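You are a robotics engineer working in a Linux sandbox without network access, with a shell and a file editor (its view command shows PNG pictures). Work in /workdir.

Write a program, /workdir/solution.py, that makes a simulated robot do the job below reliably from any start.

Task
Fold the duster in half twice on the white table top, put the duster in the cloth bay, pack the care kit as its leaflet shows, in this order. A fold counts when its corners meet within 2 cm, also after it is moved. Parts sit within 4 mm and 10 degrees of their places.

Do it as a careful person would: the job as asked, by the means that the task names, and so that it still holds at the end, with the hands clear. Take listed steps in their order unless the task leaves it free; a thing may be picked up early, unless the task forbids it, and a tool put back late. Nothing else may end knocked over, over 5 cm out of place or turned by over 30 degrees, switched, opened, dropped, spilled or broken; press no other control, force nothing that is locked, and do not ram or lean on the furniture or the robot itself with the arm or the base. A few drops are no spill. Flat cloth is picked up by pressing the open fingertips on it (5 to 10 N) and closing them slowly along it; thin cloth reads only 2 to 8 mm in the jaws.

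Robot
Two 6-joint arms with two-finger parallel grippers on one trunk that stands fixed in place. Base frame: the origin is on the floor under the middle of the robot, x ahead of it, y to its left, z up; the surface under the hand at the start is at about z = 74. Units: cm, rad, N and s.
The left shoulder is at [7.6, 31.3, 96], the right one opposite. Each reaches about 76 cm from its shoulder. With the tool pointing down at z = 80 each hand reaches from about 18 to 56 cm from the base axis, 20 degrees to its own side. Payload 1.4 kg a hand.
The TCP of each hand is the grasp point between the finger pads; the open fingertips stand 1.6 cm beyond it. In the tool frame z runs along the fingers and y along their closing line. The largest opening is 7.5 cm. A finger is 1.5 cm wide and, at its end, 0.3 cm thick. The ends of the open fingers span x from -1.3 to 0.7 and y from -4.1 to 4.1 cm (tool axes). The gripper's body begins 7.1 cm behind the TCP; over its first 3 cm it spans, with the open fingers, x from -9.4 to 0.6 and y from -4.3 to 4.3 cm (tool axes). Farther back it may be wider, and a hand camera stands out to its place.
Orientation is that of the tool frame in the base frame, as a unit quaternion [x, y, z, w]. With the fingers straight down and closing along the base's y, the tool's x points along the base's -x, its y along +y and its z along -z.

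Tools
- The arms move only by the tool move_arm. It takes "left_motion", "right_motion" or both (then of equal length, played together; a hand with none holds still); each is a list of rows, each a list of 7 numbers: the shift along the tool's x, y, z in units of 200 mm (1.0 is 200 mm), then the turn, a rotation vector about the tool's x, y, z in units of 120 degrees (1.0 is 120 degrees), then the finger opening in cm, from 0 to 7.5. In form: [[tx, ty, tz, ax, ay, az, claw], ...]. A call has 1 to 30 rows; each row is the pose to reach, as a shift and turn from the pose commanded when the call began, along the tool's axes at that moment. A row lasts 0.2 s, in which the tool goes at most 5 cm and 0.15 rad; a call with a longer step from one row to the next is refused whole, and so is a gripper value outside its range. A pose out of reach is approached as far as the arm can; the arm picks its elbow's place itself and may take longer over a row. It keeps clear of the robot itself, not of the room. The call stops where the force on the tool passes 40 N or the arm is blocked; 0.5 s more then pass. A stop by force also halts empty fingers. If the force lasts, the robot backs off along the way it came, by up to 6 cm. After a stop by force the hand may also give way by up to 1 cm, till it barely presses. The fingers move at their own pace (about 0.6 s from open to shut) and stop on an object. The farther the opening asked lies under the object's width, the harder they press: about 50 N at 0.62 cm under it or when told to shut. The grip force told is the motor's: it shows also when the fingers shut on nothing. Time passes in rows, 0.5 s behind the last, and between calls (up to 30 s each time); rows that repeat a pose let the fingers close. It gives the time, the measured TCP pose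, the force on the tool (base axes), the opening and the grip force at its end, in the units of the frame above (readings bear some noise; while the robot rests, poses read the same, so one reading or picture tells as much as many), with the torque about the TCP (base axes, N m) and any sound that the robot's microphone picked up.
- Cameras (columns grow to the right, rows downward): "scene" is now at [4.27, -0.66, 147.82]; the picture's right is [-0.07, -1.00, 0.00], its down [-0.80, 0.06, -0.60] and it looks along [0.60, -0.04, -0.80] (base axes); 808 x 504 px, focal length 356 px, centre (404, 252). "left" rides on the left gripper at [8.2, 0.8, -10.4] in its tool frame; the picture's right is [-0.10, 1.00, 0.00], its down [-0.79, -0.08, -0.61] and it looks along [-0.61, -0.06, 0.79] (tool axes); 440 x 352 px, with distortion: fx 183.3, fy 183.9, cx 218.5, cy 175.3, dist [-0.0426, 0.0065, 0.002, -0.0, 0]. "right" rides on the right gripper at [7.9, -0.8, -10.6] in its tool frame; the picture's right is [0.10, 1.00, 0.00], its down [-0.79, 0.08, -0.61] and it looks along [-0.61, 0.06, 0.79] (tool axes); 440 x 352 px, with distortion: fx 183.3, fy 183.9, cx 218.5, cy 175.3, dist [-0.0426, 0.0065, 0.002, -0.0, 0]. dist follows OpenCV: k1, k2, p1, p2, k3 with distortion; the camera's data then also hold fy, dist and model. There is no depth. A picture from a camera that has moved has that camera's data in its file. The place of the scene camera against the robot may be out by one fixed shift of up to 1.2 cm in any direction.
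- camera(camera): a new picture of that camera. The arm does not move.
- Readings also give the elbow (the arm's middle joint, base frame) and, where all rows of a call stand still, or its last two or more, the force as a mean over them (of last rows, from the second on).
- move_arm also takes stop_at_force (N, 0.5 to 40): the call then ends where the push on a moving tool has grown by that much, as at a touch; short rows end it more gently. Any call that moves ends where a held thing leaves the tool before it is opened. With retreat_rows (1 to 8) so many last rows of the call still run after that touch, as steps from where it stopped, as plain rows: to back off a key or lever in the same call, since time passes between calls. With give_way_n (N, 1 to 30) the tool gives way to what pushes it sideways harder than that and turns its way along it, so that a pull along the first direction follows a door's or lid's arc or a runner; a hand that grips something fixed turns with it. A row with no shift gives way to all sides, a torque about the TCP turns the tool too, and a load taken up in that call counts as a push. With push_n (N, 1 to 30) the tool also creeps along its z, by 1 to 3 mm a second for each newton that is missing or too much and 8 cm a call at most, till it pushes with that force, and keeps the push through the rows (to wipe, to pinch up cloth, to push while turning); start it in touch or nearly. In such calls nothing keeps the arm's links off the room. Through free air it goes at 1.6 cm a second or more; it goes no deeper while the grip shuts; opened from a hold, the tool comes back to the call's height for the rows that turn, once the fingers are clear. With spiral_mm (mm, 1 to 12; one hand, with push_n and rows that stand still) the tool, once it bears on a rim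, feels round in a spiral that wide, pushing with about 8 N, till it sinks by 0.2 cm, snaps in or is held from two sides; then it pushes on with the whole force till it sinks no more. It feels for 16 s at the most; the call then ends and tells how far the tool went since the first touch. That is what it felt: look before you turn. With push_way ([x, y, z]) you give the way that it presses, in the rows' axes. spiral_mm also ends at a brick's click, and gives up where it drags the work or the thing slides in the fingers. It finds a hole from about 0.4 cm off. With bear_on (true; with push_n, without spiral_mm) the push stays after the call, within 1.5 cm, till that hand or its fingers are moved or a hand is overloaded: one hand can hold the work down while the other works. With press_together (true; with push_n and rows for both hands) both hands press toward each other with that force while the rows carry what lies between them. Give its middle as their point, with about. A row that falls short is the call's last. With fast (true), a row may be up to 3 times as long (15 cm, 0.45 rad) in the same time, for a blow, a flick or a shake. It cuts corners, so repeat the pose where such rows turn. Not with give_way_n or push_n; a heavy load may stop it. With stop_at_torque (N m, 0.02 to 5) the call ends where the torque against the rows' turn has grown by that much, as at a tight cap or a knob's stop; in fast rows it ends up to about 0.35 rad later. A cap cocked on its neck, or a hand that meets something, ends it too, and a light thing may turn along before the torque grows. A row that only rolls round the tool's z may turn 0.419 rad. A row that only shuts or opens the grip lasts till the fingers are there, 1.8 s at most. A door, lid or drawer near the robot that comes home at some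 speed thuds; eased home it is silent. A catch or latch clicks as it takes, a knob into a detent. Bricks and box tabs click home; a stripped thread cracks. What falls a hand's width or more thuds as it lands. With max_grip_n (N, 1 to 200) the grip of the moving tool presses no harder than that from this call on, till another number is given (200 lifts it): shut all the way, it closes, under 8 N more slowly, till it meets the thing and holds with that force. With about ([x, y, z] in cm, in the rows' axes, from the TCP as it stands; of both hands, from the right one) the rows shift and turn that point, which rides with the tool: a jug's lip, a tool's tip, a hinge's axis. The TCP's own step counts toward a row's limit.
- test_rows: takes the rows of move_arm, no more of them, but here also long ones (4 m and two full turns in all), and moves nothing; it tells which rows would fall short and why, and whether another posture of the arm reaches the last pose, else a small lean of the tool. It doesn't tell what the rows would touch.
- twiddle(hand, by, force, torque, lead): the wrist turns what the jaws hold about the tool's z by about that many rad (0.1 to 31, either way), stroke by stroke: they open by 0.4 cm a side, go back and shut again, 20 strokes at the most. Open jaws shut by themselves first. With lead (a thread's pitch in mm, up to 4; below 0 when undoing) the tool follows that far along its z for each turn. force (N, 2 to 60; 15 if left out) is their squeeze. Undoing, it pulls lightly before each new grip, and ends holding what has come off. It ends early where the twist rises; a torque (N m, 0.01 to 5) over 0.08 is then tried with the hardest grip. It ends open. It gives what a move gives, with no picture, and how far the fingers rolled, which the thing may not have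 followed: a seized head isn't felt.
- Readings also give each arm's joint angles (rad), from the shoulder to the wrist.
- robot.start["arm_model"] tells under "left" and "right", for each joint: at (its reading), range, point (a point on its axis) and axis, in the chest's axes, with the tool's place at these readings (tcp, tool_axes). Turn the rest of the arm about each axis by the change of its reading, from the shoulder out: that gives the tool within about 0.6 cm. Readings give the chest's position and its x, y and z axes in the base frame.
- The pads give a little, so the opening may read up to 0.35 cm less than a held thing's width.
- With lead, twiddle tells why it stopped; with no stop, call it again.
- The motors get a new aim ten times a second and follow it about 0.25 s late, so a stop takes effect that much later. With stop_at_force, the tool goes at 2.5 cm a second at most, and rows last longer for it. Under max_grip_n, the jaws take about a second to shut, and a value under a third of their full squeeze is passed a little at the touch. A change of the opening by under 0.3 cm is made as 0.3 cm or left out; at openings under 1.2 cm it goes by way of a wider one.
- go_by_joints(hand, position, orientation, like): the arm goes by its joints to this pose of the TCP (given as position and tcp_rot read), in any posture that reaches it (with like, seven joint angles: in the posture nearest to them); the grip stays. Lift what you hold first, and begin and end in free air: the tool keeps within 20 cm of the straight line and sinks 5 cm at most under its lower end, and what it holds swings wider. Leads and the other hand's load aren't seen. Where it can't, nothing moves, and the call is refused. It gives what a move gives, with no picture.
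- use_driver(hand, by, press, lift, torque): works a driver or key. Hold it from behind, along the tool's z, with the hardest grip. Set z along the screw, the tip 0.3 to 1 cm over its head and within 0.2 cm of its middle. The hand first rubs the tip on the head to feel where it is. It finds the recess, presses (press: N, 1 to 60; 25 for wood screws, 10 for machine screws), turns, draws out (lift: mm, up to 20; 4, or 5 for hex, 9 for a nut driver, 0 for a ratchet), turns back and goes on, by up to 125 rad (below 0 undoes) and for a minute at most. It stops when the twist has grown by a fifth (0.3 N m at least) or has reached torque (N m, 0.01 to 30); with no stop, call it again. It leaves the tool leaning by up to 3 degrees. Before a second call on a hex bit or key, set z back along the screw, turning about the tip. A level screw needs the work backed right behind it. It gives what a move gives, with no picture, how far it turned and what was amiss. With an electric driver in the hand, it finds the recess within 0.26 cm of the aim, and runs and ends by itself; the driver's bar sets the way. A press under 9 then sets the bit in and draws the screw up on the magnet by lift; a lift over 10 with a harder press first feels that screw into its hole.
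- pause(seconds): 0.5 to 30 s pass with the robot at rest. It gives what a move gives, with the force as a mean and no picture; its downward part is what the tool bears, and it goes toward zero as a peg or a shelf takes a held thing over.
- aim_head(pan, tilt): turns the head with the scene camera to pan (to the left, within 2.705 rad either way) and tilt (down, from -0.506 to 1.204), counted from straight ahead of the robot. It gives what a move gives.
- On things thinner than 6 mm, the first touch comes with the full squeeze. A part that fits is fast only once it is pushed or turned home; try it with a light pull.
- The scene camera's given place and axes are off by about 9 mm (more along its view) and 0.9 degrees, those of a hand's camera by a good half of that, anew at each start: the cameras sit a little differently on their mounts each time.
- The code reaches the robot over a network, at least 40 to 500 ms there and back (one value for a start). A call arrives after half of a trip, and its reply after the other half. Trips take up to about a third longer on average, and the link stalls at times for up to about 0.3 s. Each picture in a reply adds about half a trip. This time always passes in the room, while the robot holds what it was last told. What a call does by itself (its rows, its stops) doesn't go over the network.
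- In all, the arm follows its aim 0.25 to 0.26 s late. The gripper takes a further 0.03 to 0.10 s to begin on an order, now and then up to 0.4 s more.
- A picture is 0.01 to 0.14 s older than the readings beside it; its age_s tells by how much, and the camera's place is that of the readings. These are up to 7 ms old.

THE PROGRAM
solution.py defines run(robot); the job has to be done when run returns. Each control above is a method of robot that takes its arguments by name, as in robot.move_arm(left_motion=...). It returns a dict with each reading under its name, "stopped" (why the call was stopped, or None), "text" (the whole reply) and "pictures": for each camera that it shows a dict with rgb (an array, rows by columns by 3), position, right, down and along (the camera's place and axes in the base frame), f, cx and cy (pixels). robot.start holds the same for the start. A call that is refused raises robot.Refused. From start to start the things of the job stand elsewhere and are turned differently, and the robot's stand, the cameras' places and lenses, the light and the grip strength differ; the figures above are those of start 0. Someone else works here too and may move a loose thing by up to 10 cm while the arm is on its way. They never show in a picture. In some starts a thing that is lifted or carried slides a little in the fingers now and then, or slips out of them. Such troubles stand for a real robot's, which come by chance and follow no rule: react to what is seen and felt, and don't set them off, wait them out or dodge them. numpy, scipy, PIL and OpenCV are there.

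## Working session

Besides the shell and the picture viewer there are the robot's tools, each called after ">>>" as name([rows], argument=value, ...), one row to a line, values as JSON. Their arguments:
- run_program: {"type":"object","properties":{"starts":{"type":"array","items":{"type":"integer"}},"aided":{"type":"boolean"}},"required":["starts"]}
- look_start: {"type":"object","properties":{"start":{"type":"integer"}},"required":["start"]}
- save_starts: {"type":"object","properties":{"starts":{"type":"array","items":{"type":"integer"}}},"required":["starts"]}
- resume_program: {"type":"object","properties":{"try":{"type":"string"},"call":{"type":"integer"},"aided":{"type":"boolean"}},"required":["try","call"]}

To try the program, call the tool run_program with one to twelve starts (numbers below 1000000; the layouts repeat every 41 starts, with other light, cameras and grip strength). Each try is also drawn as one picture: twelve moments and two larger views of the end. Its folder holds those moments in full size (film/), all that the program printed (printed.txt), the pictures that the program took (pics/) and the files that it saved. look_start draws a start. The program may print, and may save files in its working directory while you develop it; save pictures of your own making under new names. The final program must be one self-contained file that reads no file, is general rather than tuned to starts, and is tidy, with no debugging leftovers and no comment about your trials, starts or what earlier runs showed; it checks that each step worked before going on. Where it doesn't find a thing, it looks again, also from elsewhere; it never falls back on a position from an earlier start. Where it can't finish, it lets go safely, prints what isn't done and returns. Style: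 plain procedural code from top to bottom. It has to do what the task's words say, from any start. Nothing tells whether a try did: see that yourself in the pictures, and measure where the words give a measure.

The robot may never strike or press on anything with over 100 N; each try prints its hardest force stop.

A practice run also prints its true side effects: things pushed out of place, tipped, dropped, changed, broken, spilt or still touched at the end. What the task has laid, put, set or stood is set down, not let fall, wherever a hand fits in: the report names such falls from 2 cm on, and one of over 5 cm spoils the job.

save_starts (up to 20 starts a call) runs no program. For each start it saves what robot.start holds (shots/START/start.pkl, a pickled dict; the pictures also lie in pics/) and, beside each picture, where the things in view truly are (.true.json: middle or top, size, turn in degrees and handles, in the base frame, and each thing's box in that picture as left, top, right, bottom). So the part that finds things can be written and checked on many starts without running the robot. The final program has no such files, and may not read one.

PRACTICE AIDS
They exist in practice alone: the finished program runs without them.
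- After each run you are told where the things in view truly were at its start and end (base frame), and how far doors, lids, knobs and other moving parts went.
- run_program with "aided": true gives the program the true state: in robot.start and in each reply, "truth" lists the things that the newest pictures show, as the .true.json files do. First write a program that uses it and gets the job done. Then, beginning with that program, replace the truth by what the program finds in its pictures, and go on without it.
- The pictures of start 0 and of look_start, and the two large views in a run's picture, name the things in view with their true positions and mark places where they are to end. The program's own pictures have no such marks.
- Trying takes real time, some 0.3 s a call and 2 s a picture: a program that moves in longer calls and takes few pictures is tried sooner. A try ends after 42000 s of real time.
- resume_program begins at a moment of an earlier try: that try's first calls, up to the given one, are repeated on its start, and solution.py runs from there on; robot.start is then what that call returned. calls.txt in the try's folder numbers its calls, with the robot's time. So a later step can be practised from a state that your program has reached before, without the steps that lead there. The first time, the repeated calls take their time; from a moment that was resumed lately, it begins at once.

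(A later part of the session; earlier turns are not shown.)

```bash
cd /workdir; cat dev/lg.sh; cat dev/sel.py; ls runs | tail -12
```

```text
#!/bin/bash
# lg.sh run_glob [keep regex] [width]: compact log
cd /workdir; for d in runs/$1; do echo "== $d"; grep -E "${2:-.}" $d/log.txt | sed 's/array//g; s/np.float64//g; s/, /,/g; s/  */ /g' | cut -c1-${3:-170}; done
"""sel.py regex size run_dir...: montage of the debug pictures whose names match; one row per run."""
import sys,glob,cv2,numpy as np,os,re
rx,H=re.compile(sys.argv[1]),int(sys.argv[2]); rows=[]
for a in sys.argv[3:]:
    d,*r=a.split(':'); lo,hi=map(int,r) if r else (0,999)
    for dd in sorted(glob.glob('/workdir/runs/'+d)):
        cur=[]
        for f in sorted(glob.glob(dd+'/s[0-9]*.png')):
            b=os.path.basename(f)
            if not (lo<=int(b[1:4])<=hi and rx.search(b)): continue
            im=cv2.imread(f)
            if im.shape[:2]==(352,440) and not os.environ.get('FULL'): im=im[70:330,80:360]
            im=cv2.resize(im,(im.shape[1]*H//im.shape[0],H),interpolation=cv2.INTER_AREA)
            cv2.putText(im,('' if cur else dd.split('start')[-1]+': ')+b[1:-4].lstrip('0'),(2,12),0,0.42,(0,0,255),1)
            if cur and sum(c.shape[1] for c in cur)+im.shape[1]>int(os.environ.get('W',2000)): rows.append(np.hstack(cur)); cur=[]
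            cur.append(im)
        if cur: rows.append(np.hstack(cur))
W=max(r.shape[1] for r in rows)
cv2.imwrite('/tmp/m.png',np.vstack([np.pad(r,((0,0),(0,W-r.shape[1]),(0,0))) for r in rows]))
061_start11
062_start11
063_start11
064_start11
065_start11
066_start11
067_start11
068_start11
069_start11
070_start11
071_start11
072_start11
```

```bash
cd /workdir; dev/lg.sh 072_start11 . 230; python3 dev/sel.py . 230 072_start11; cat runs/072_start11/calls.txt | sed -n '340,460p' | cut -c1-100 | awk 'NR%1==0' | tr '\n' ';' | cut -c1-5000
```

```text
== runs/072_start11
 511.4 top 1 loop ([[56.6,-2.5,74.4],[56.1,-2.0,74.4],[27.2,1.4,75.2],[27.1,0.7,74.1]],0.52,75.5) area 429 [0.7,29.1,1.3,29.7,29.7,29.1]
 511.4 is_strip 15.002435684204102 30.142915725708008 0.9497156218551959
 511.4 STRIP (0.6 -0.4 0.4) (-29.1 -0.7 0.1) (-29.1 -0.0 1.2) max 29.7
 513.3 MARK strip1
 530.4 corner left 0.80 [25.75 1.76] [ 0. -0.8] 0.00 (3,([ 0.1,-0.4]))
 530.4 corner right 0.81 [ 24. -13.14] [0.2 0.1] 0.06 (3,([ 1.7,13.6]))
 536.7 bear left 0.52 6.4 [ 0.2 -0.08]
 536.7 bear right -0.80 8.1 [ 0.29 -0.03]
 538.2 bear left -0.71 6.7 [ 0.08 -0.18]
 538.2 bear right 0.70 10.4 [0.21 0.05]
 539.5 bear left 0.67 7.8 [ 0.19 -0.11]
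 539.5 bear right 0.43 7.1 [0.2 0.03]
 540.9 bear left -0.45 9.0 [ 0.09 -0.16]
 540.9 bear right -0.54 7.9 [0.23 0.01]
 542.3 bear left -0.53 8.8 [ 0.17 -0.11]
 542.3 bear right 0.91 9.7 [0.19 0.04]
 543.7 bear left 0.11 8.1 [ 0.14 -0.13]
 543.7 bear right -0.05 7.3 [0.22 0. ]
 548.6 pinch left [26.9 -1.29] down [ 0.14 -0.13 0.08] got [ 2.12 -0.67 0.08] gap 0.21 (3,([-3. , 2.4]))
 548.6 pinch right [ 25.72 -11.02] down [0.22 0. 0.15] got [2. 0.12 0.19] gap 0.27 (3,([-1.7,11.7]))
 548.6 got ([[55.3,-2.1,74.3],[54.7,-1.7,74.4],[30.4,0.6,76.8],[30.3,-0.4,76.8]],0.45,79.3) [0.7,24.5,1.0,25.2,25.2,24.6] 0.21 tip [28.9 -1.77 77.07]
 548.6 got ([[55.3,-2.1,74.3],[54.7,-1.7,74.4],[30.4,0.6,76.8],[30.3,-0.4,76.8]],0.45,79.3) [0.7,24.5,1.0,25.2,25.2,24.6] 0.27 tip [ 27.58 -11.13 77.67]
 557.6 corner left 0.81 [43. 0.5] [-0.3 0.3] 0.00 (1,([-0.3,-0.5]))
 557.6 corner right 0.82 [ 43. -14.5] [0. 0.1] 0.06 (0,([-0. ,14.4]))
 557.6 far {'left': {'tip': ([42.7, 0.8]),'inward': ([-0.71,-0.71])},'right': {'tip': ([ 43. ,-14.4]),'inward': ([-0.75, 0.66])}} (0.6 -0.3 0.4) (-8.6 -1.1 6.5) (-8.6 -0.1 6.5) max 11.1
 562.1 down ([[44.7,0.3,74.2],[44.2,0.6,74.2],[41.0,0.5,75.3],[41.0,-0.6,75.3]],0.26,76.6) [0.6,3.4,1.1,4.0,3.9,3.6] 0.21 tip [40.35 -2.19 75.51]
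 562.1 [-0.46 -0.61 -0.65] tip-far [-2.41 -2.95]
 562.1 down ([[44.7,0.3,74.2],[44.2,0.6,74.2],[41.0,0.5,75.3],[41.0,-0.6,75.3]],0.26,76.6) [0.6,3.4,1.1,4.0,3.9,3.6] 0.27 tip [ 40.02 -11.71 75.52]
 562.1 [-0.49 0.59 -0.64] tip-far [-2.92 2.75]
 565.7 PLAY None ['right hand out of reach,approached as far as the arm can: row 9 (row 9: joint 4 at its end (1 is at the shoulder); short by 0.7 cm and 0.0 rad)']
 567.0 RELEASED (0.5 -0.3 0.2) (-3.2 -1.1 1.3) (-3.2 -0.0 1.3) max 4.0
 569.9 stroke 10.5 [(75.96),(76.24)] (0.5 -0.3 0.2) (-3.2 -1.1 1.3) (-3.2 -0.0 1.3) max 4.0
 571.0 stroke 9.5 [(75.16),(75.34)] (0.5 -0.3 0.2) (-3.2 -1.1 1.3) (-3.2 -0.0 1.3) max 4.0
 572.5 stroke 7 [(74.89),(74.94)] (0.5 -0.3 0.2) (-3.2 -1.1 1.3) (-3.2 -0.0 1.3) max 4.0
 574.1 stroke 4 [(74.84),(74.91)] (0.5 -0.3 0.2) (-3.2 -1.1 1.3) (-3.2 -0.0 1.3) max 4.0
 575.4 stroke 1 [(74.76),(74.86)] (0.5 -0.3 0.2) (-3.2 -1.1 1.3) (-3.2 -0.0 1.3) max 4.0
 576.8 stroke -1.5 [(74.4),(74.89)] (0.5 -0.3 0.2) (-3.2 -1.1 1.3) (-3.2 -0.0 1.3) max 4.0
 578.0 SMOOTHED (0.5 -0.3 0.2) (-3.2 -1.1 1.3) (-3.2 -0.0 1.3) max 4.0
 579.0 PLAY None ['right hand out of reach,approached as far as the arm can: row 1 (row 1: joint 4 at its end (1 is at the shoulder); short by 2.5 cm and 0.017 rad)']
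 582.4 PLAY None ['right hand out of reach,approached as far as the arm can: row 13 (row 13: joint 4 at its end (1 is at the shoulder); short by 0.9 cm and 0.035 rad)']
 592.7 top 10 loop ([[43.0,4.2,74.1],[42.7,4.0,74.2],[43.6,4.2,74.2],[43.7,2.6,74.4]],0.27,76.3) area 214 [0.4,0.9,1.6,1.8,0.6,1.7]
 592.7 is_square 14.881449699401855 15.224964141845703 0.9436299767309458
 594.4 MARK packet10
 605.9 PLAY None ['left hand out of reach,approached as far as the arm can: row 13 (row 13: joint 6 at its end (1 is at the shoulder); short by 2.6 cm and 0.14 rad)']
 605.9 PACKET (0.1 0.3 0.1) (1.6 -0.6 0.4) (0.6 0.7 0.2) max 1.8
 621.9 corner right 0.82 [33.03 -7.7 ] [-0.1 0. ] 0.06 (3,([ 9.5,10.2]))
 627.0 bear right 0.79 8.8 [0.37 0.17]
 628.4 bear right -0.62 9.1 [0.34 0.21]
 629.8 bear right -0.32 8.7 [0.33 0.18]
 635.3 pinch right [34.78 -7.28] down [0.33 0.18 0.2 ] got [2.85 1.07 0.29] gap 0.39 (3,([5.9,9.8]))
 635.3 got ([[42.0,3.3,74.2],[41.6,3.2,74.2],[42.5,3.3,74.2],[42.5,1.8,74.4]],0.23,77.7) [0.4,0.9,1.5,1.6,0.5,1.7] 0.39 tip [36.54 -7.29 75.72]
 635.3 GOT (0.3 0.3 0.2) (1.5 -0.6 0.4) (0.7 0.6 0.2) max 1.7
 645.9 wall ([[38.9,-43.1,76.0],[38.9,-43.4,76.5],[38.9,-43.2,77.1],[39.5,-42.9,76.4]],0.2,82.1) [0.6,0.6,1.0,0.7,1.1,0.8] 0.39 tip [ 47.35 -43.33 80.16]
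 645.9 WALL (0.3 0.0 2.0) (0.6 -0.6 2.4) (0.2 0.0 3.1) max 1.1
 658.5 top 16 loop ([[41.5,-47.2,74.5],[41.3,-47.7,74.6],[41.0,-47.7,74.7],[42.3,-47.3,74.8]],0.26,76.7) area 208 [0.5,0.3,1.4,0.9,0.7,1.1]
 658.5 is_square 15.111981391906738 15.661195755004883 0.8807902644644002
 658.5 INBAY True True
 663.6 BAY (0.5 -0.0 0.5) (0.7 -0.8 0.8) (-0.1 0.3 0.7) max 1.4
340 510.4 s pause;341 511.4 s move_arm;342 511.6 s camera;343 513.3 s pause;344 513.5 s test_rows;345 513.8 s test_rows;346 514.1 s test_rows;347 520.9 s move_arm;348 521.8 s move_arm;349 522.1 s test_rows;350 522.4 s test_rows;351 522.6 s test_rows;352 522.9 s test_rows;353 523.1 s test_rows;354 523.4 s test_rows;355 523.6 s test_rows;356 530.4 s move_arm;357 530.7 s camera;358 531.2 s camera;359 531.8 s test_rows;360 532.0 s test_rows;361 533.4 s move_arm;362 534.6 s move_arm;363 536.7 s move_arm;364 538.2 s move_arm;365 539.5 s move_arm;366 540.9 s move_arm;367 542.3 s move_arm;368 543.7 s move_arm;369 547.2 s move_arm;370 548.6 s move_arm;371 548.9 s camera;372 549.3 s camera;373 551.5 s move_arm;374 557.6 s move_arm;375 557.9 s camera;376 558.7 s camera;377 562.1 s move_arm;378 562.3 s camera;379 562.8 s camera;380 565.7 s move_arm;381 567.0 s move_arm;382 568.5 s move_arm;383 569.9 s move_arm;384 571.0 s move_arm;385 572.5 s move_arm;386 574.1 s move_arm;387 575.4 s move_arm;388 576.8 s move_arm;389 578.0 s move_arm;390 579.0 s move_arm;391 582.4 s move_arm;392 587.9 s move_arm;393 592.7 s move_arm;394 592.9 s camera;395 594.4 s pause;396 594.7 s test_rows;397 595.0 s test_rows;398 595.2 s test_rows;399 595.5 s test_rows;400 595.7 s test_rows;401 602.5 s move_arm;402 605.9 s move_arm;403 606.2 s camera;404 613.1 s move_arm;405 615.3 s move_arm;406 615.5 s test_rows;407 615.8 s test_rows;408 616.0 s test_rows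;409 616.3 s test_rows;410 616.5 s test_rows;411 621.9 s move_arm;412 622.1 s camera;413 623.7 s move_arm;414 624.9 s move_arm;415 627.0 s move_arm;416 628.4 s move_arm;417 629.8 s move_arm;418 633.9 s move_arm;419 635.3 s move_arm;420 635.6 s camera;421 642.7 s move_arm;422 645.9 s move_arm;423 646.1 s camera;424 648.6 s move_arm;425 650.6 s move_arm;426 652.3 s move_arm;427 653.3 s move_arm;428 658.5 s move_arm;429 658.7 s camera;430 659.2 s test_rows;431 659.5 s test_rows;432 659.7 s test_rows;433 660.0 s test_rows;434 660.2 s test_rows;435 663.6 s move_arm;436 663.8 s camera;
```

View /tmp/m.png

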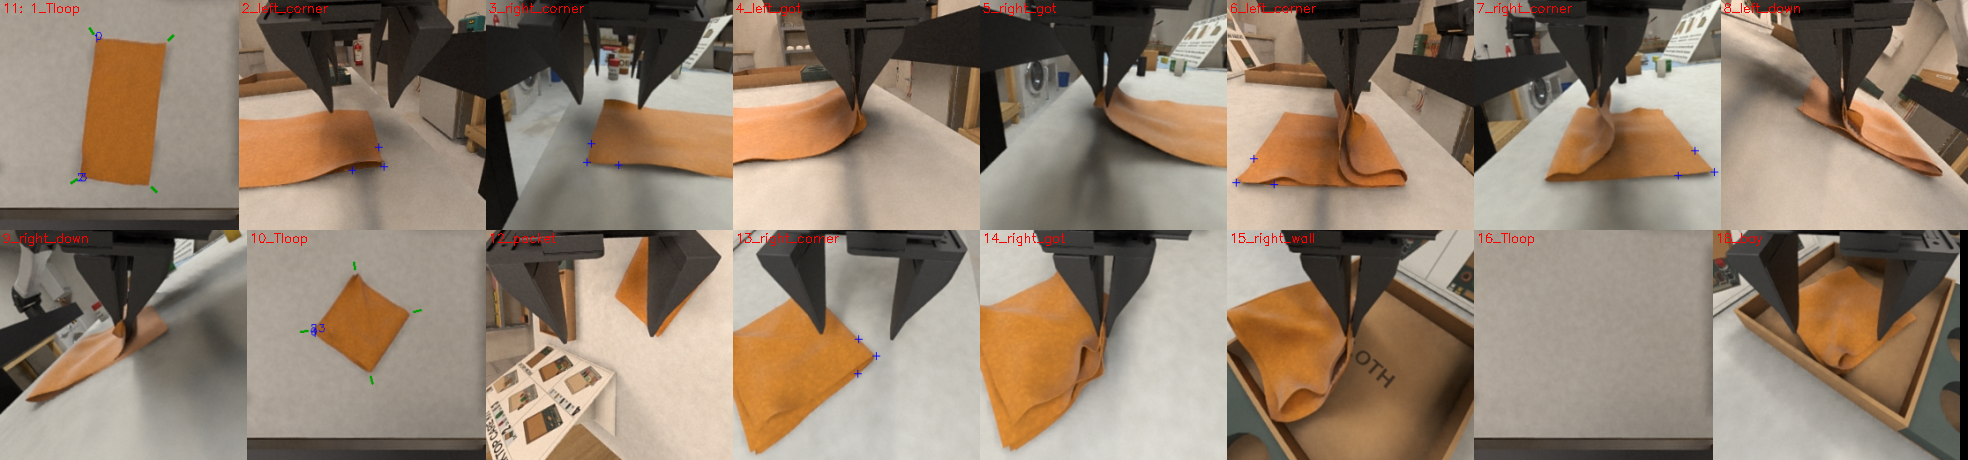

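```bash
cd /workdir; cat dev/d_parts.py | sed -n 1,330p
```

```text
# ---------------------------------------------------------------- what stands where

SEEN = 0.3


def find_table(view):
    """The middle of the table top: its outline is tried round about the caddy and the duster."""
    spots = grid(S["caddy"][0][:2] + [0, 18], S["caddy"][0][:2] + [26, 46], 0.5)
    return best_pose(TABLE, [view], spots, TABLE_Z, [np.eye(3)])[1][0][:2]


def block(low, high):
    """An obstacle (pose, half sizes, is round) that is square to the base frame."""
    low, high = np.array(low, float), np.array(high, float)
    return ((low + high) / 2, np.eye(3)), (high - low) / 2, False


def obstacles(without=()):
    """Everything that a hand has to keep off, by name."""
    x, y = S["table"]
    things = {name: (pose, PARTS[name]["size"] / 2, PARTS[name]["round"]) for name, pose in S["parts"].items()}
    things["caddy"] = (raised(S["caddy"], 1.55), np.append(CADDY_HALF, 1.55), False)
    things["bay"] = (chain(S["caddy"], (np.array([BAY_X, 0, 2.0]), np.eye(3))), np.array([11.0, 11.0, 2.0]), False)
    things["plate"] = block((-20, -PLATE[1], 78), PLATE - [0.5, 0, 0.5])
    things["leaflet"] = block((x + 8, y - 54, 70), (x + 34, y + 1, 101))
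    things["next table"] = block((0, y + 61, 70), (x + 40, y + 120, 78))
    if S["duster"] is not None:
        things["duster"] = S["duster"]
    return {name: thing for name, thing in things.items() if name not in without}


def distances(points, thing):
    (p, R), half, is_round = thing
    q = (points - p) @ R
    over = np.abs(q) - half
    if is_round:
        over = np.stack([np.hypot(q[..., 0], q[..., 1]) - half[0], over[..., 2]], -1)
    return np.linalg.norm(np.maximum(over, 0), axis=-1) + np.minimum(over.max(-1), 0)


def clearance(points, things):
    return min(float(distances(points, thing).min()) for thing in things.values())


def hand_points(opening):
    """Points on the fingers, the gripper's body and its camera, in tool axes."""
    body = [[-4.4 + 5 * math.cos(a), 5 * math.sin(a), z] for a in np.arange(10) * math.pi / 5
            for z in (-7.1, -10.0, -14.0, -18.0)]
    rail = [[x, y, -7.1] for x in (0.6, -2.0, -4.5, -7.0) for y in np.linspace(-7, 7, 7)]
    camera = [[8.6 + x, y, -11.4 + z] for x in (-1.7, 1.7) for y in (-2.2, 0, 2.2) for z in (-1.7, 1.7)]
    return np.vstack([finger_points(opening, 1), finger_points(opening, -1), body, rail, camera, [[4.0, 0, -11.0]]])


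def placed(points, pose):
    return pose[0] + points @ pose[1].T


def table_spots(step, border):
    x, y = S["table"]
    return grid((max(x - 34 + border, 17), y - 59 + border), (x + 34 - border, y + 59 - border), step)


def is_upright(pose):
    return pose[1][2, 2] > 0.95


def search_part(name, views, near=None, stands=False):
    """Looks for the part in these pictures wherever nothing else is known to be. Gives its support and pose."""
    spots = table_spots(0.5, 1.5)
    if near is not None:
        spots = spots[np.linalg.norm(spots - near[:2], axis=1) < 6]
    places = np.column_stack([spots, np.full(len(spots), TABLE_Z + 1)])
    things = obstacles((name, "duster", "plate", "caddy", "bay"))
    free = np.min([distances(places, thing) - 2 * (key == "leaflet") for key, thing in things.items()], 0) > 0.3
    x, y, _ = ((places - S["caddy"][0]) @ S["caddy"][1]).T
    on_caddy = (np.abs(x) < CADDY_HALF[0]) & (np.abs(y) < CADDY_HALF[1])
    levels = [(TABLE_Z, ~on_caddy)]
    if not stands:
        levels += [(TABLE_Z + FOAM_Z, on_caddy & (x < BAY_X - BAY_HALF)), (TABLE_Z + 0.9, on_caddy & (x > BAY_X - BAY_HALF))]
    found = [(0.0, None)]
    for level, there in levels:
        for fallen in (False,) if stands else (False, True):
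            if (free & there).any():
                score, pose = find_part(name, views, spots[free & there], level, fallen)
                found.append((score - 0.04 * fallen - 0.1 * (level > TABLE_Z), pose))
    print("search", name, len(views), *["%.2f %s" % (a, b[0].round(1)) for a, b in found if b and a > 0.2], S["truth"].get(TN[name], {}).get("centre"))  # DEV
    return max(found, key=lambda pair: pair[0])


def overviews(spot, hand=None):
    """Two pictures of the spot by a hand's camera, from well above everything and from either side."""
    hand, views = hand or ("left" if spot[1] > -5 else "right"), []
    park("left" if hand == "right" else "right")
    for side in (-0.4, 0.4):
        reach = np.clip(norm(spot[:2] - BASE[hand][:2]) - 4, 24, 42)
        p = at(BASE[hand][:2] + reach * heading(bearing(hand, spot) - side / 2), 93.0)
        p[0] = max(p[0], 27.0)
        here = S["aim"][hand]
        travel({hand: [with_room(hand, raised(here, max(0.0, 93 - here[0][2]))),
                       (p, tool(bearing(hand, spot) + side, 0.1 if reach > 30 else -0.1))]})
        views.append(look(hand))
    return views


def locate(name):
    """Finds a part that is not where it was thought to be: from the head, then from close by with a hand's camera."""
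    last = S["parts"].pop(name, None)
    park("left", "right")
    views = [look("scene")]
    middle = at(S["table"] + [-10, 25], TABLE_Z)
    spots = [None, S.pop("lost at", middle if last is None else last[0]), middle, middle - [0, 35, 0],
             middle + [-14, 12, 0], S["caddy"][0], middle + [22, 10, 0]]
    for spot in spots:
        if spot is not None:
            views += overviews(spot)
        score, pose = search_part(name, views)
        if score > 0.25:
            close = overviews(pose[0])
            score, pose = search_part(name, views[:1] + close, pose[0])
            if score > 0.42:
                S["parts"][name] = pose
                return
            views += close
    raise Failed(f"the part '{name}' is not to be found")


def check_parts():
    """Looks whether the loose parts still stand where they were, and finds those again that have been moved."""
    view = look("scene")
    for name, (p, R) in list(S["parts"].items()):
        places = np.column_stack([grid(p[:2] - 1.2, p[:2] + 1.2, 0.3), np.full(81, p[2])])
        score = float(support(PARTS[name], [view], places, R).max())
        before, at_the_time = S["shown"].get(name, (0.0, p))
        S["shown"][name] = (score, p)
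        if name not in S["packed"] and score < 0.4 * before and norm(p - at_the_time) < 0.5:
            print("moved?", name, score, before)  # DEV
            del S["shown"][name]
            locate(name)


# ---------------------------------------------------------------- planning a part's move

GRIP_HEIGHT = {"pot": 5.2, "tin": 4.65, "bottle": 6.2, "cork": 6.0, **{stick: 5.7 for stick in STICKS}}


def grasp_of(name, pitch, crosswise):
    """The tool's pose in the part's frame, and how wide the part is between the fingers.
    At full stretch only the fingertips take it."""
    size, R = PARTS[name]["size"], tool(math.pi / 2 * crosswise, pitch)
    short = 0.22 * size[crosswise] * (pitch > 1.0)
    pad = at(-short * heading(math.pi / 2 * crosswise), GRIP_HEIGHT[name] - 1.0 - size[2] / 2)
    return (pad - R @ [-0.3, 0, 1.0], R), size[1 - crosswise]


def variants(name, pose):
    """The poses in which the part looks the same."""
    count = 24 if PARTS[name]["round"] else 2 if name == "cork" else 4
    ends = [pose] if PARTS[name]["round"] or is_upright(pose) else [pose, (pose[0], pose[1] @ rot([math.pi, 0, 0]))]
    return [turned(end, 2 * math.pi * k / count) for end in ends for k in range(count)]


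def tool_on(pose, grasp):
    """The tool's pose for this grasp of a part at pose, with the fingertips kept off the table."""
    held_at = chain(pose, grasp)
    return raised(held_at, max(0.0, TABLE_Z + 0.35 - placed(finger_points(2, 1), held_at)[:, 2].min()))


def behind_plate(held_at, point):
    """Whether the robot's plate hides the point from the camera of a hand at this pose."""
    eye = placed(np.array([8.0, 0, -10.5]), held_at)
    x, y, _ = eye + (point - eye) * (eye[2] - PLATE[2]) / (eye[2] - point[2])
    return eye[2] > PLATE[2] and x < PLATE[0] + 1.2 and abs(y) < PLATE[1]


def easiest(hand, options, grasp, opening, things, limit=math.inf):
    """Of (cost, part's pose) options the cheapest at which the hand can hold the part, clear of everything."""
    ranked = []
    for cost, pose in options:
        held_at = tool_on(pose, grasp)
        q = motor_joints(hand, *held_at)
        spare = min((q - LOW).min(), (HIGH - q).min())
        if spare > 0.04 and abs(held_at[1][2, 1]) < 0.15:
            ranked.append((cost + 0.25 * abs(q[5]) + 0.3 * abs(q[4]) + 2 * max(0.0, 0.3 - spare), pose, held_at))
    best, points = None, hand_points(opening)
    for cost, pose, held_at in sorted(ranked, key=lambda entry: entry[0]):
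        if cost >= limit:
            break
        cloud = placed(points, held_at)
        room = min(clearance(cloud, things), cloud[:, 2].min() - TABLE_Z + 0.5)
        cost += 0.8 * max(0.0, 1.5 - room)
        cost += 0.4 * behind_plate(held_at, pose[0] - 2 * UP)
        if room > 0.3 and cost < limit and has_room(hand, held_at):
            best, limit = (cost, pose), cost
    return best


def plan_move(hand, name, goals, pitches, without=()):
    """The best way for a hand to take the part and set it at one of the (cost, pose) goals, or None."""
    things, best = obstacles((name, "duster", *without)), None
    starts = [(0.0, pose) for pose in variants(name, S["parts"][name])]
    if PARTS[name]["round"] and is_upright(starts[0][1]):
        starts.append((0.0, (starts[0][1][0], rot([0, 0, bearing(hand, starts[0][1][0])]))))
    for pitch in sorted(np.radians(pitches), key=abs):
        for crosswise in (0, 1) if name == "cork" else (0,):
            grasp, width = grasp_of(name, pitch, crosswise)
            limit = (best["cost"] if best else math.inf) - abs(pitch)
            start = easiest(hand, starts, grasp, min(width + 2.0, OPEN), things, limit)
            goal = start and easiest(hand, goals, grasp, width + 0.8, things, limit - start[0])
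            if goal:
                best = {"hand": hand, "name": name, "cost": abs(pitch) + start[0] + goal[0], "grasp": grasp,
                        "width": width, "start": start[1], "goal": goal[1], "pitch": pitch}
    return best


def standing_places(name, hand, wanted, allowed):
    """(cost, pose) for standing the part on free table at one of the allowed spots, cheaper near wanted."""
    spots = table_spots(2.0, 5.5)
    spots = spots[allowed(spots) & (spots[:, 0] > 27) & (np.linalg.norm(spots - BASE[hand][:2], axis=1) < 56)]
    places = np.column_stack([spots, np.full(len(spots), TABLE_Z + 2)])
    room = np.min([distances(places, thing) for thing in obstacles((name,)).values()], 0) - PARTS[name]["size"][0] / 2
    costs = np.where(room > 2.5, 0.06 * np.linalg.norm(spots - wanted, axis=1) + 0.3 * np.maximum(0, 6 - room), np.inf)
    order = [i for i in np.argsort(costs) if np.isfinite(costs[i])]
    z = TABLE_Z + PARTS[name]["size"][2] / 2
    return [(costs[i], (at(spots[i], z), rot([0, 0, bearing(hand, spots[i]) + turn])))
            for i in order[:10] + order[10::12] for turn in (0, 0.75, -0.75, math.pi / 2, -math.pi / 2)]


# ---------------------------------------------------------------- moving a part

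def go_over(hand, goal, load=None):
    """Takes the hand to goal: empty over the top of everything, with a load (its points) as low as is safe."""
    points, things = hand_points(S["grip"][hand]), obstacles()
    points = points if load is None else np.vstack([points, load])
    ends = (S["aim"][hand], goal)
    for level in np.arange(TABLE_Z + (13 if load is None else 2.5), TABLE_Z + 15, 1.5):
        way = [raised(pose, max(0.0, level - placed(points, pose)[:, 2].min())) for pose in ends]
        way[1:1] = [(at([30, pose[0][1]], pose[0][2]), pose[1]) for pose in way
                    if pose[0][0] < 29 and abs(pose[0][1]) < 48 and norm(goal[0][:2] - ends[0][0][:2]) > 6]
        frames = frames_along({hand: way}, 2.0)[len(frames_along({hand: way[:1]}, 2.0)):]
        if all(clearance(placed(points, frame[hand][:2]), things) > 1.4 for frame in frames):
            break
    way = [with_room(hand, way[0]), *way[1:-1], with_room(hand, way[-1])]
    return travel({hand: [raised(ends[0], 1.0), *way, goal]})


def settle(hand, goal, step=2.0):
    """Moves to goal and takes up once what the soft joints leave between the command and the pose."""
    whole = straight(hand, *goal, step=step)
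    behind = goal[0] - S["pose"][hand][0]
    if whole and 0.12 < norm(behind) < 1.0:
        whole = straight(hand, goal[0] + behind, goal[1])
    return whole


def closer_look(name, view, pose, radius):
    """The part's pose in a hand's picture if it still rests the same way near pose, or is hidden there; else None."""
    shape = PARTS[name]
    if behind_plate(view["tool"], pose[0]):
        return pose
    turns = [0.0] if shape["round"] and is_upright(pose) else np.arange(-0.3, 0.31, 0.15)
    score, found = best_pose(shape, [view], grid(pose[0][:2] - radius, pose[0][:2] + radius, 0.2), pose[0][2],
                             [rot([0, 0, turn]) @ pose[1] for turn in turns], shaded=True)
    keep(view, name + "_look", shapes=[(shape, found)] if found else [])  # DEV
    print("look", name, "%.2f" % score, found and found[0] - pose[0], S["truth"].get(TN[name], {}).get("centre"))  # DEV
    return found if score > SEEN else None


def take(plan):
    """Grips the part as planned. Gives its pose in the tool's frame, or None if it was not there or not gripped."""
    hand, name, grasp, pose = plan["hand"], plan["name"], plan["grasp"], plan["start"]
    S["grip"][hand] = min(plan["width"] + 2.0, OPEN)
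    top = placed(PARTS[name]["edges"][0], pose)[:, 2].max()
    above = top + 1.0 - placed(finger_points(2, 1), tool_on(pose, grasp))[:, 2].min()
    if not go_over(hand, raised(tool_on(pose, grasp), above)):
        return None
    for radius, height in ((1.6, above), (0.6, 0.0)):
        seen = closer_look(name, look(hand), pose, radius)
        if seen is None:
            straight(hand, *raised(S["aim"][hand], above - height))
            return None
        pose = S["parts"][name] = seen
        goal = tool_on(pose, grasp)
        if height and norm(goal[0][:2] - S["pose"][hand][0][:2]) > 0.3:
            straight(hand, *raised(goal, height))
        if (height or norm(goal[0] - S["pose"][hand][0]) > 0.15) and not settle(hand, goal):
            straight(hand, *raised(S["aim"][hand], above))
            return None
    set_grip([hand], [plan["width"] + 0.8, plan["width"] + 0.3, 0.0, 0.0])
    st(hand, "gripped")  # DEV
    if not holds(plan):
        let_go_of(plan)
        return None
    view = look(hand)
    return in_hand(plan, view, centred(name, chain(inverse(view["tool"]), pose)))


def centred(name, held):
    """The part's pose in the tool's frame once the pads have centred and squared it."""
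    p, R = held
    closing = R[1] * [1, 1, 0] if PARTS[name]["round"] else np.round(R[1])
    return p * [1, 0, 1], rot(np.cross(R @ unit(closing), [0, 1, 0])) @ R


def holds(plan):
    return abs(gap(plan["hand"]) - plan["width"]) < 0.7


def let_go_of(plan, by=1.6):
    """Opens the fingers and lifts them clear of the part."""
    hand = plan["hand"]
    set_grip([hand], [min(plan["width"] + extra, OPEN) for extra in (0.3, by, by)])
    travel({hand: [raised(S["aim"][hand], 4.0 if plan["name"] != "bottle" else 8.0)]}, step=2.0)


def in_hand(plan, view, held):
    """The part's pose in the tool's frame as this picture shows it; it can slide or swing between the pads."""
    shape, down = PARTS[plan["name"]], -view["tool"][1][2] * [1, 0, 1]
    views = [dict(unhidden(view, placed(held[0], view["tool"])), pose=S["fix"][plan["hand"]]["mount"])]
    slides = np.array([down * slide + [x, 0, 0] for x, slide in grid((-0.15, 0.0), (0.15, 1.8), 0.15)])
    best = (float(support(shape, views, held[0][None], held[1], shaded=True)[0]) + 0.08, held)
    for swing in (0.0, -0.06, 0.06, -0.13, 0.13, -0.22, 0.22):
        p, R = chain((TIP / 2, rot([0, swing, 0])), (held[0] - TIP / 2, held[1]))
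        scores = support(shape, views, p + slides, R, shaded=True) - 0.1 * np.linalg.norm(slides, axis=1)
        p, R = fit_pose(shape, views, (p + slides[scores.argmax()], R), [0.06, 0.02, 0.1, 0, 0.02, 0.005], (2, 1.5))
        score = support(shape, views, p[None], R, shaded=True)[0] - 0.12 * norm(p - held[0]) - 0.6 * abs(swing)
        best = max(best, (float(score), (p, R)), key=lambda pair: pair[0])
    print("in hand", "%.2f" % best[0], held[0], best[1][0] - held[0], np.degrees(rotvec(best[1][1] @ held[1].T)))  # DEV
    return best[1]
```

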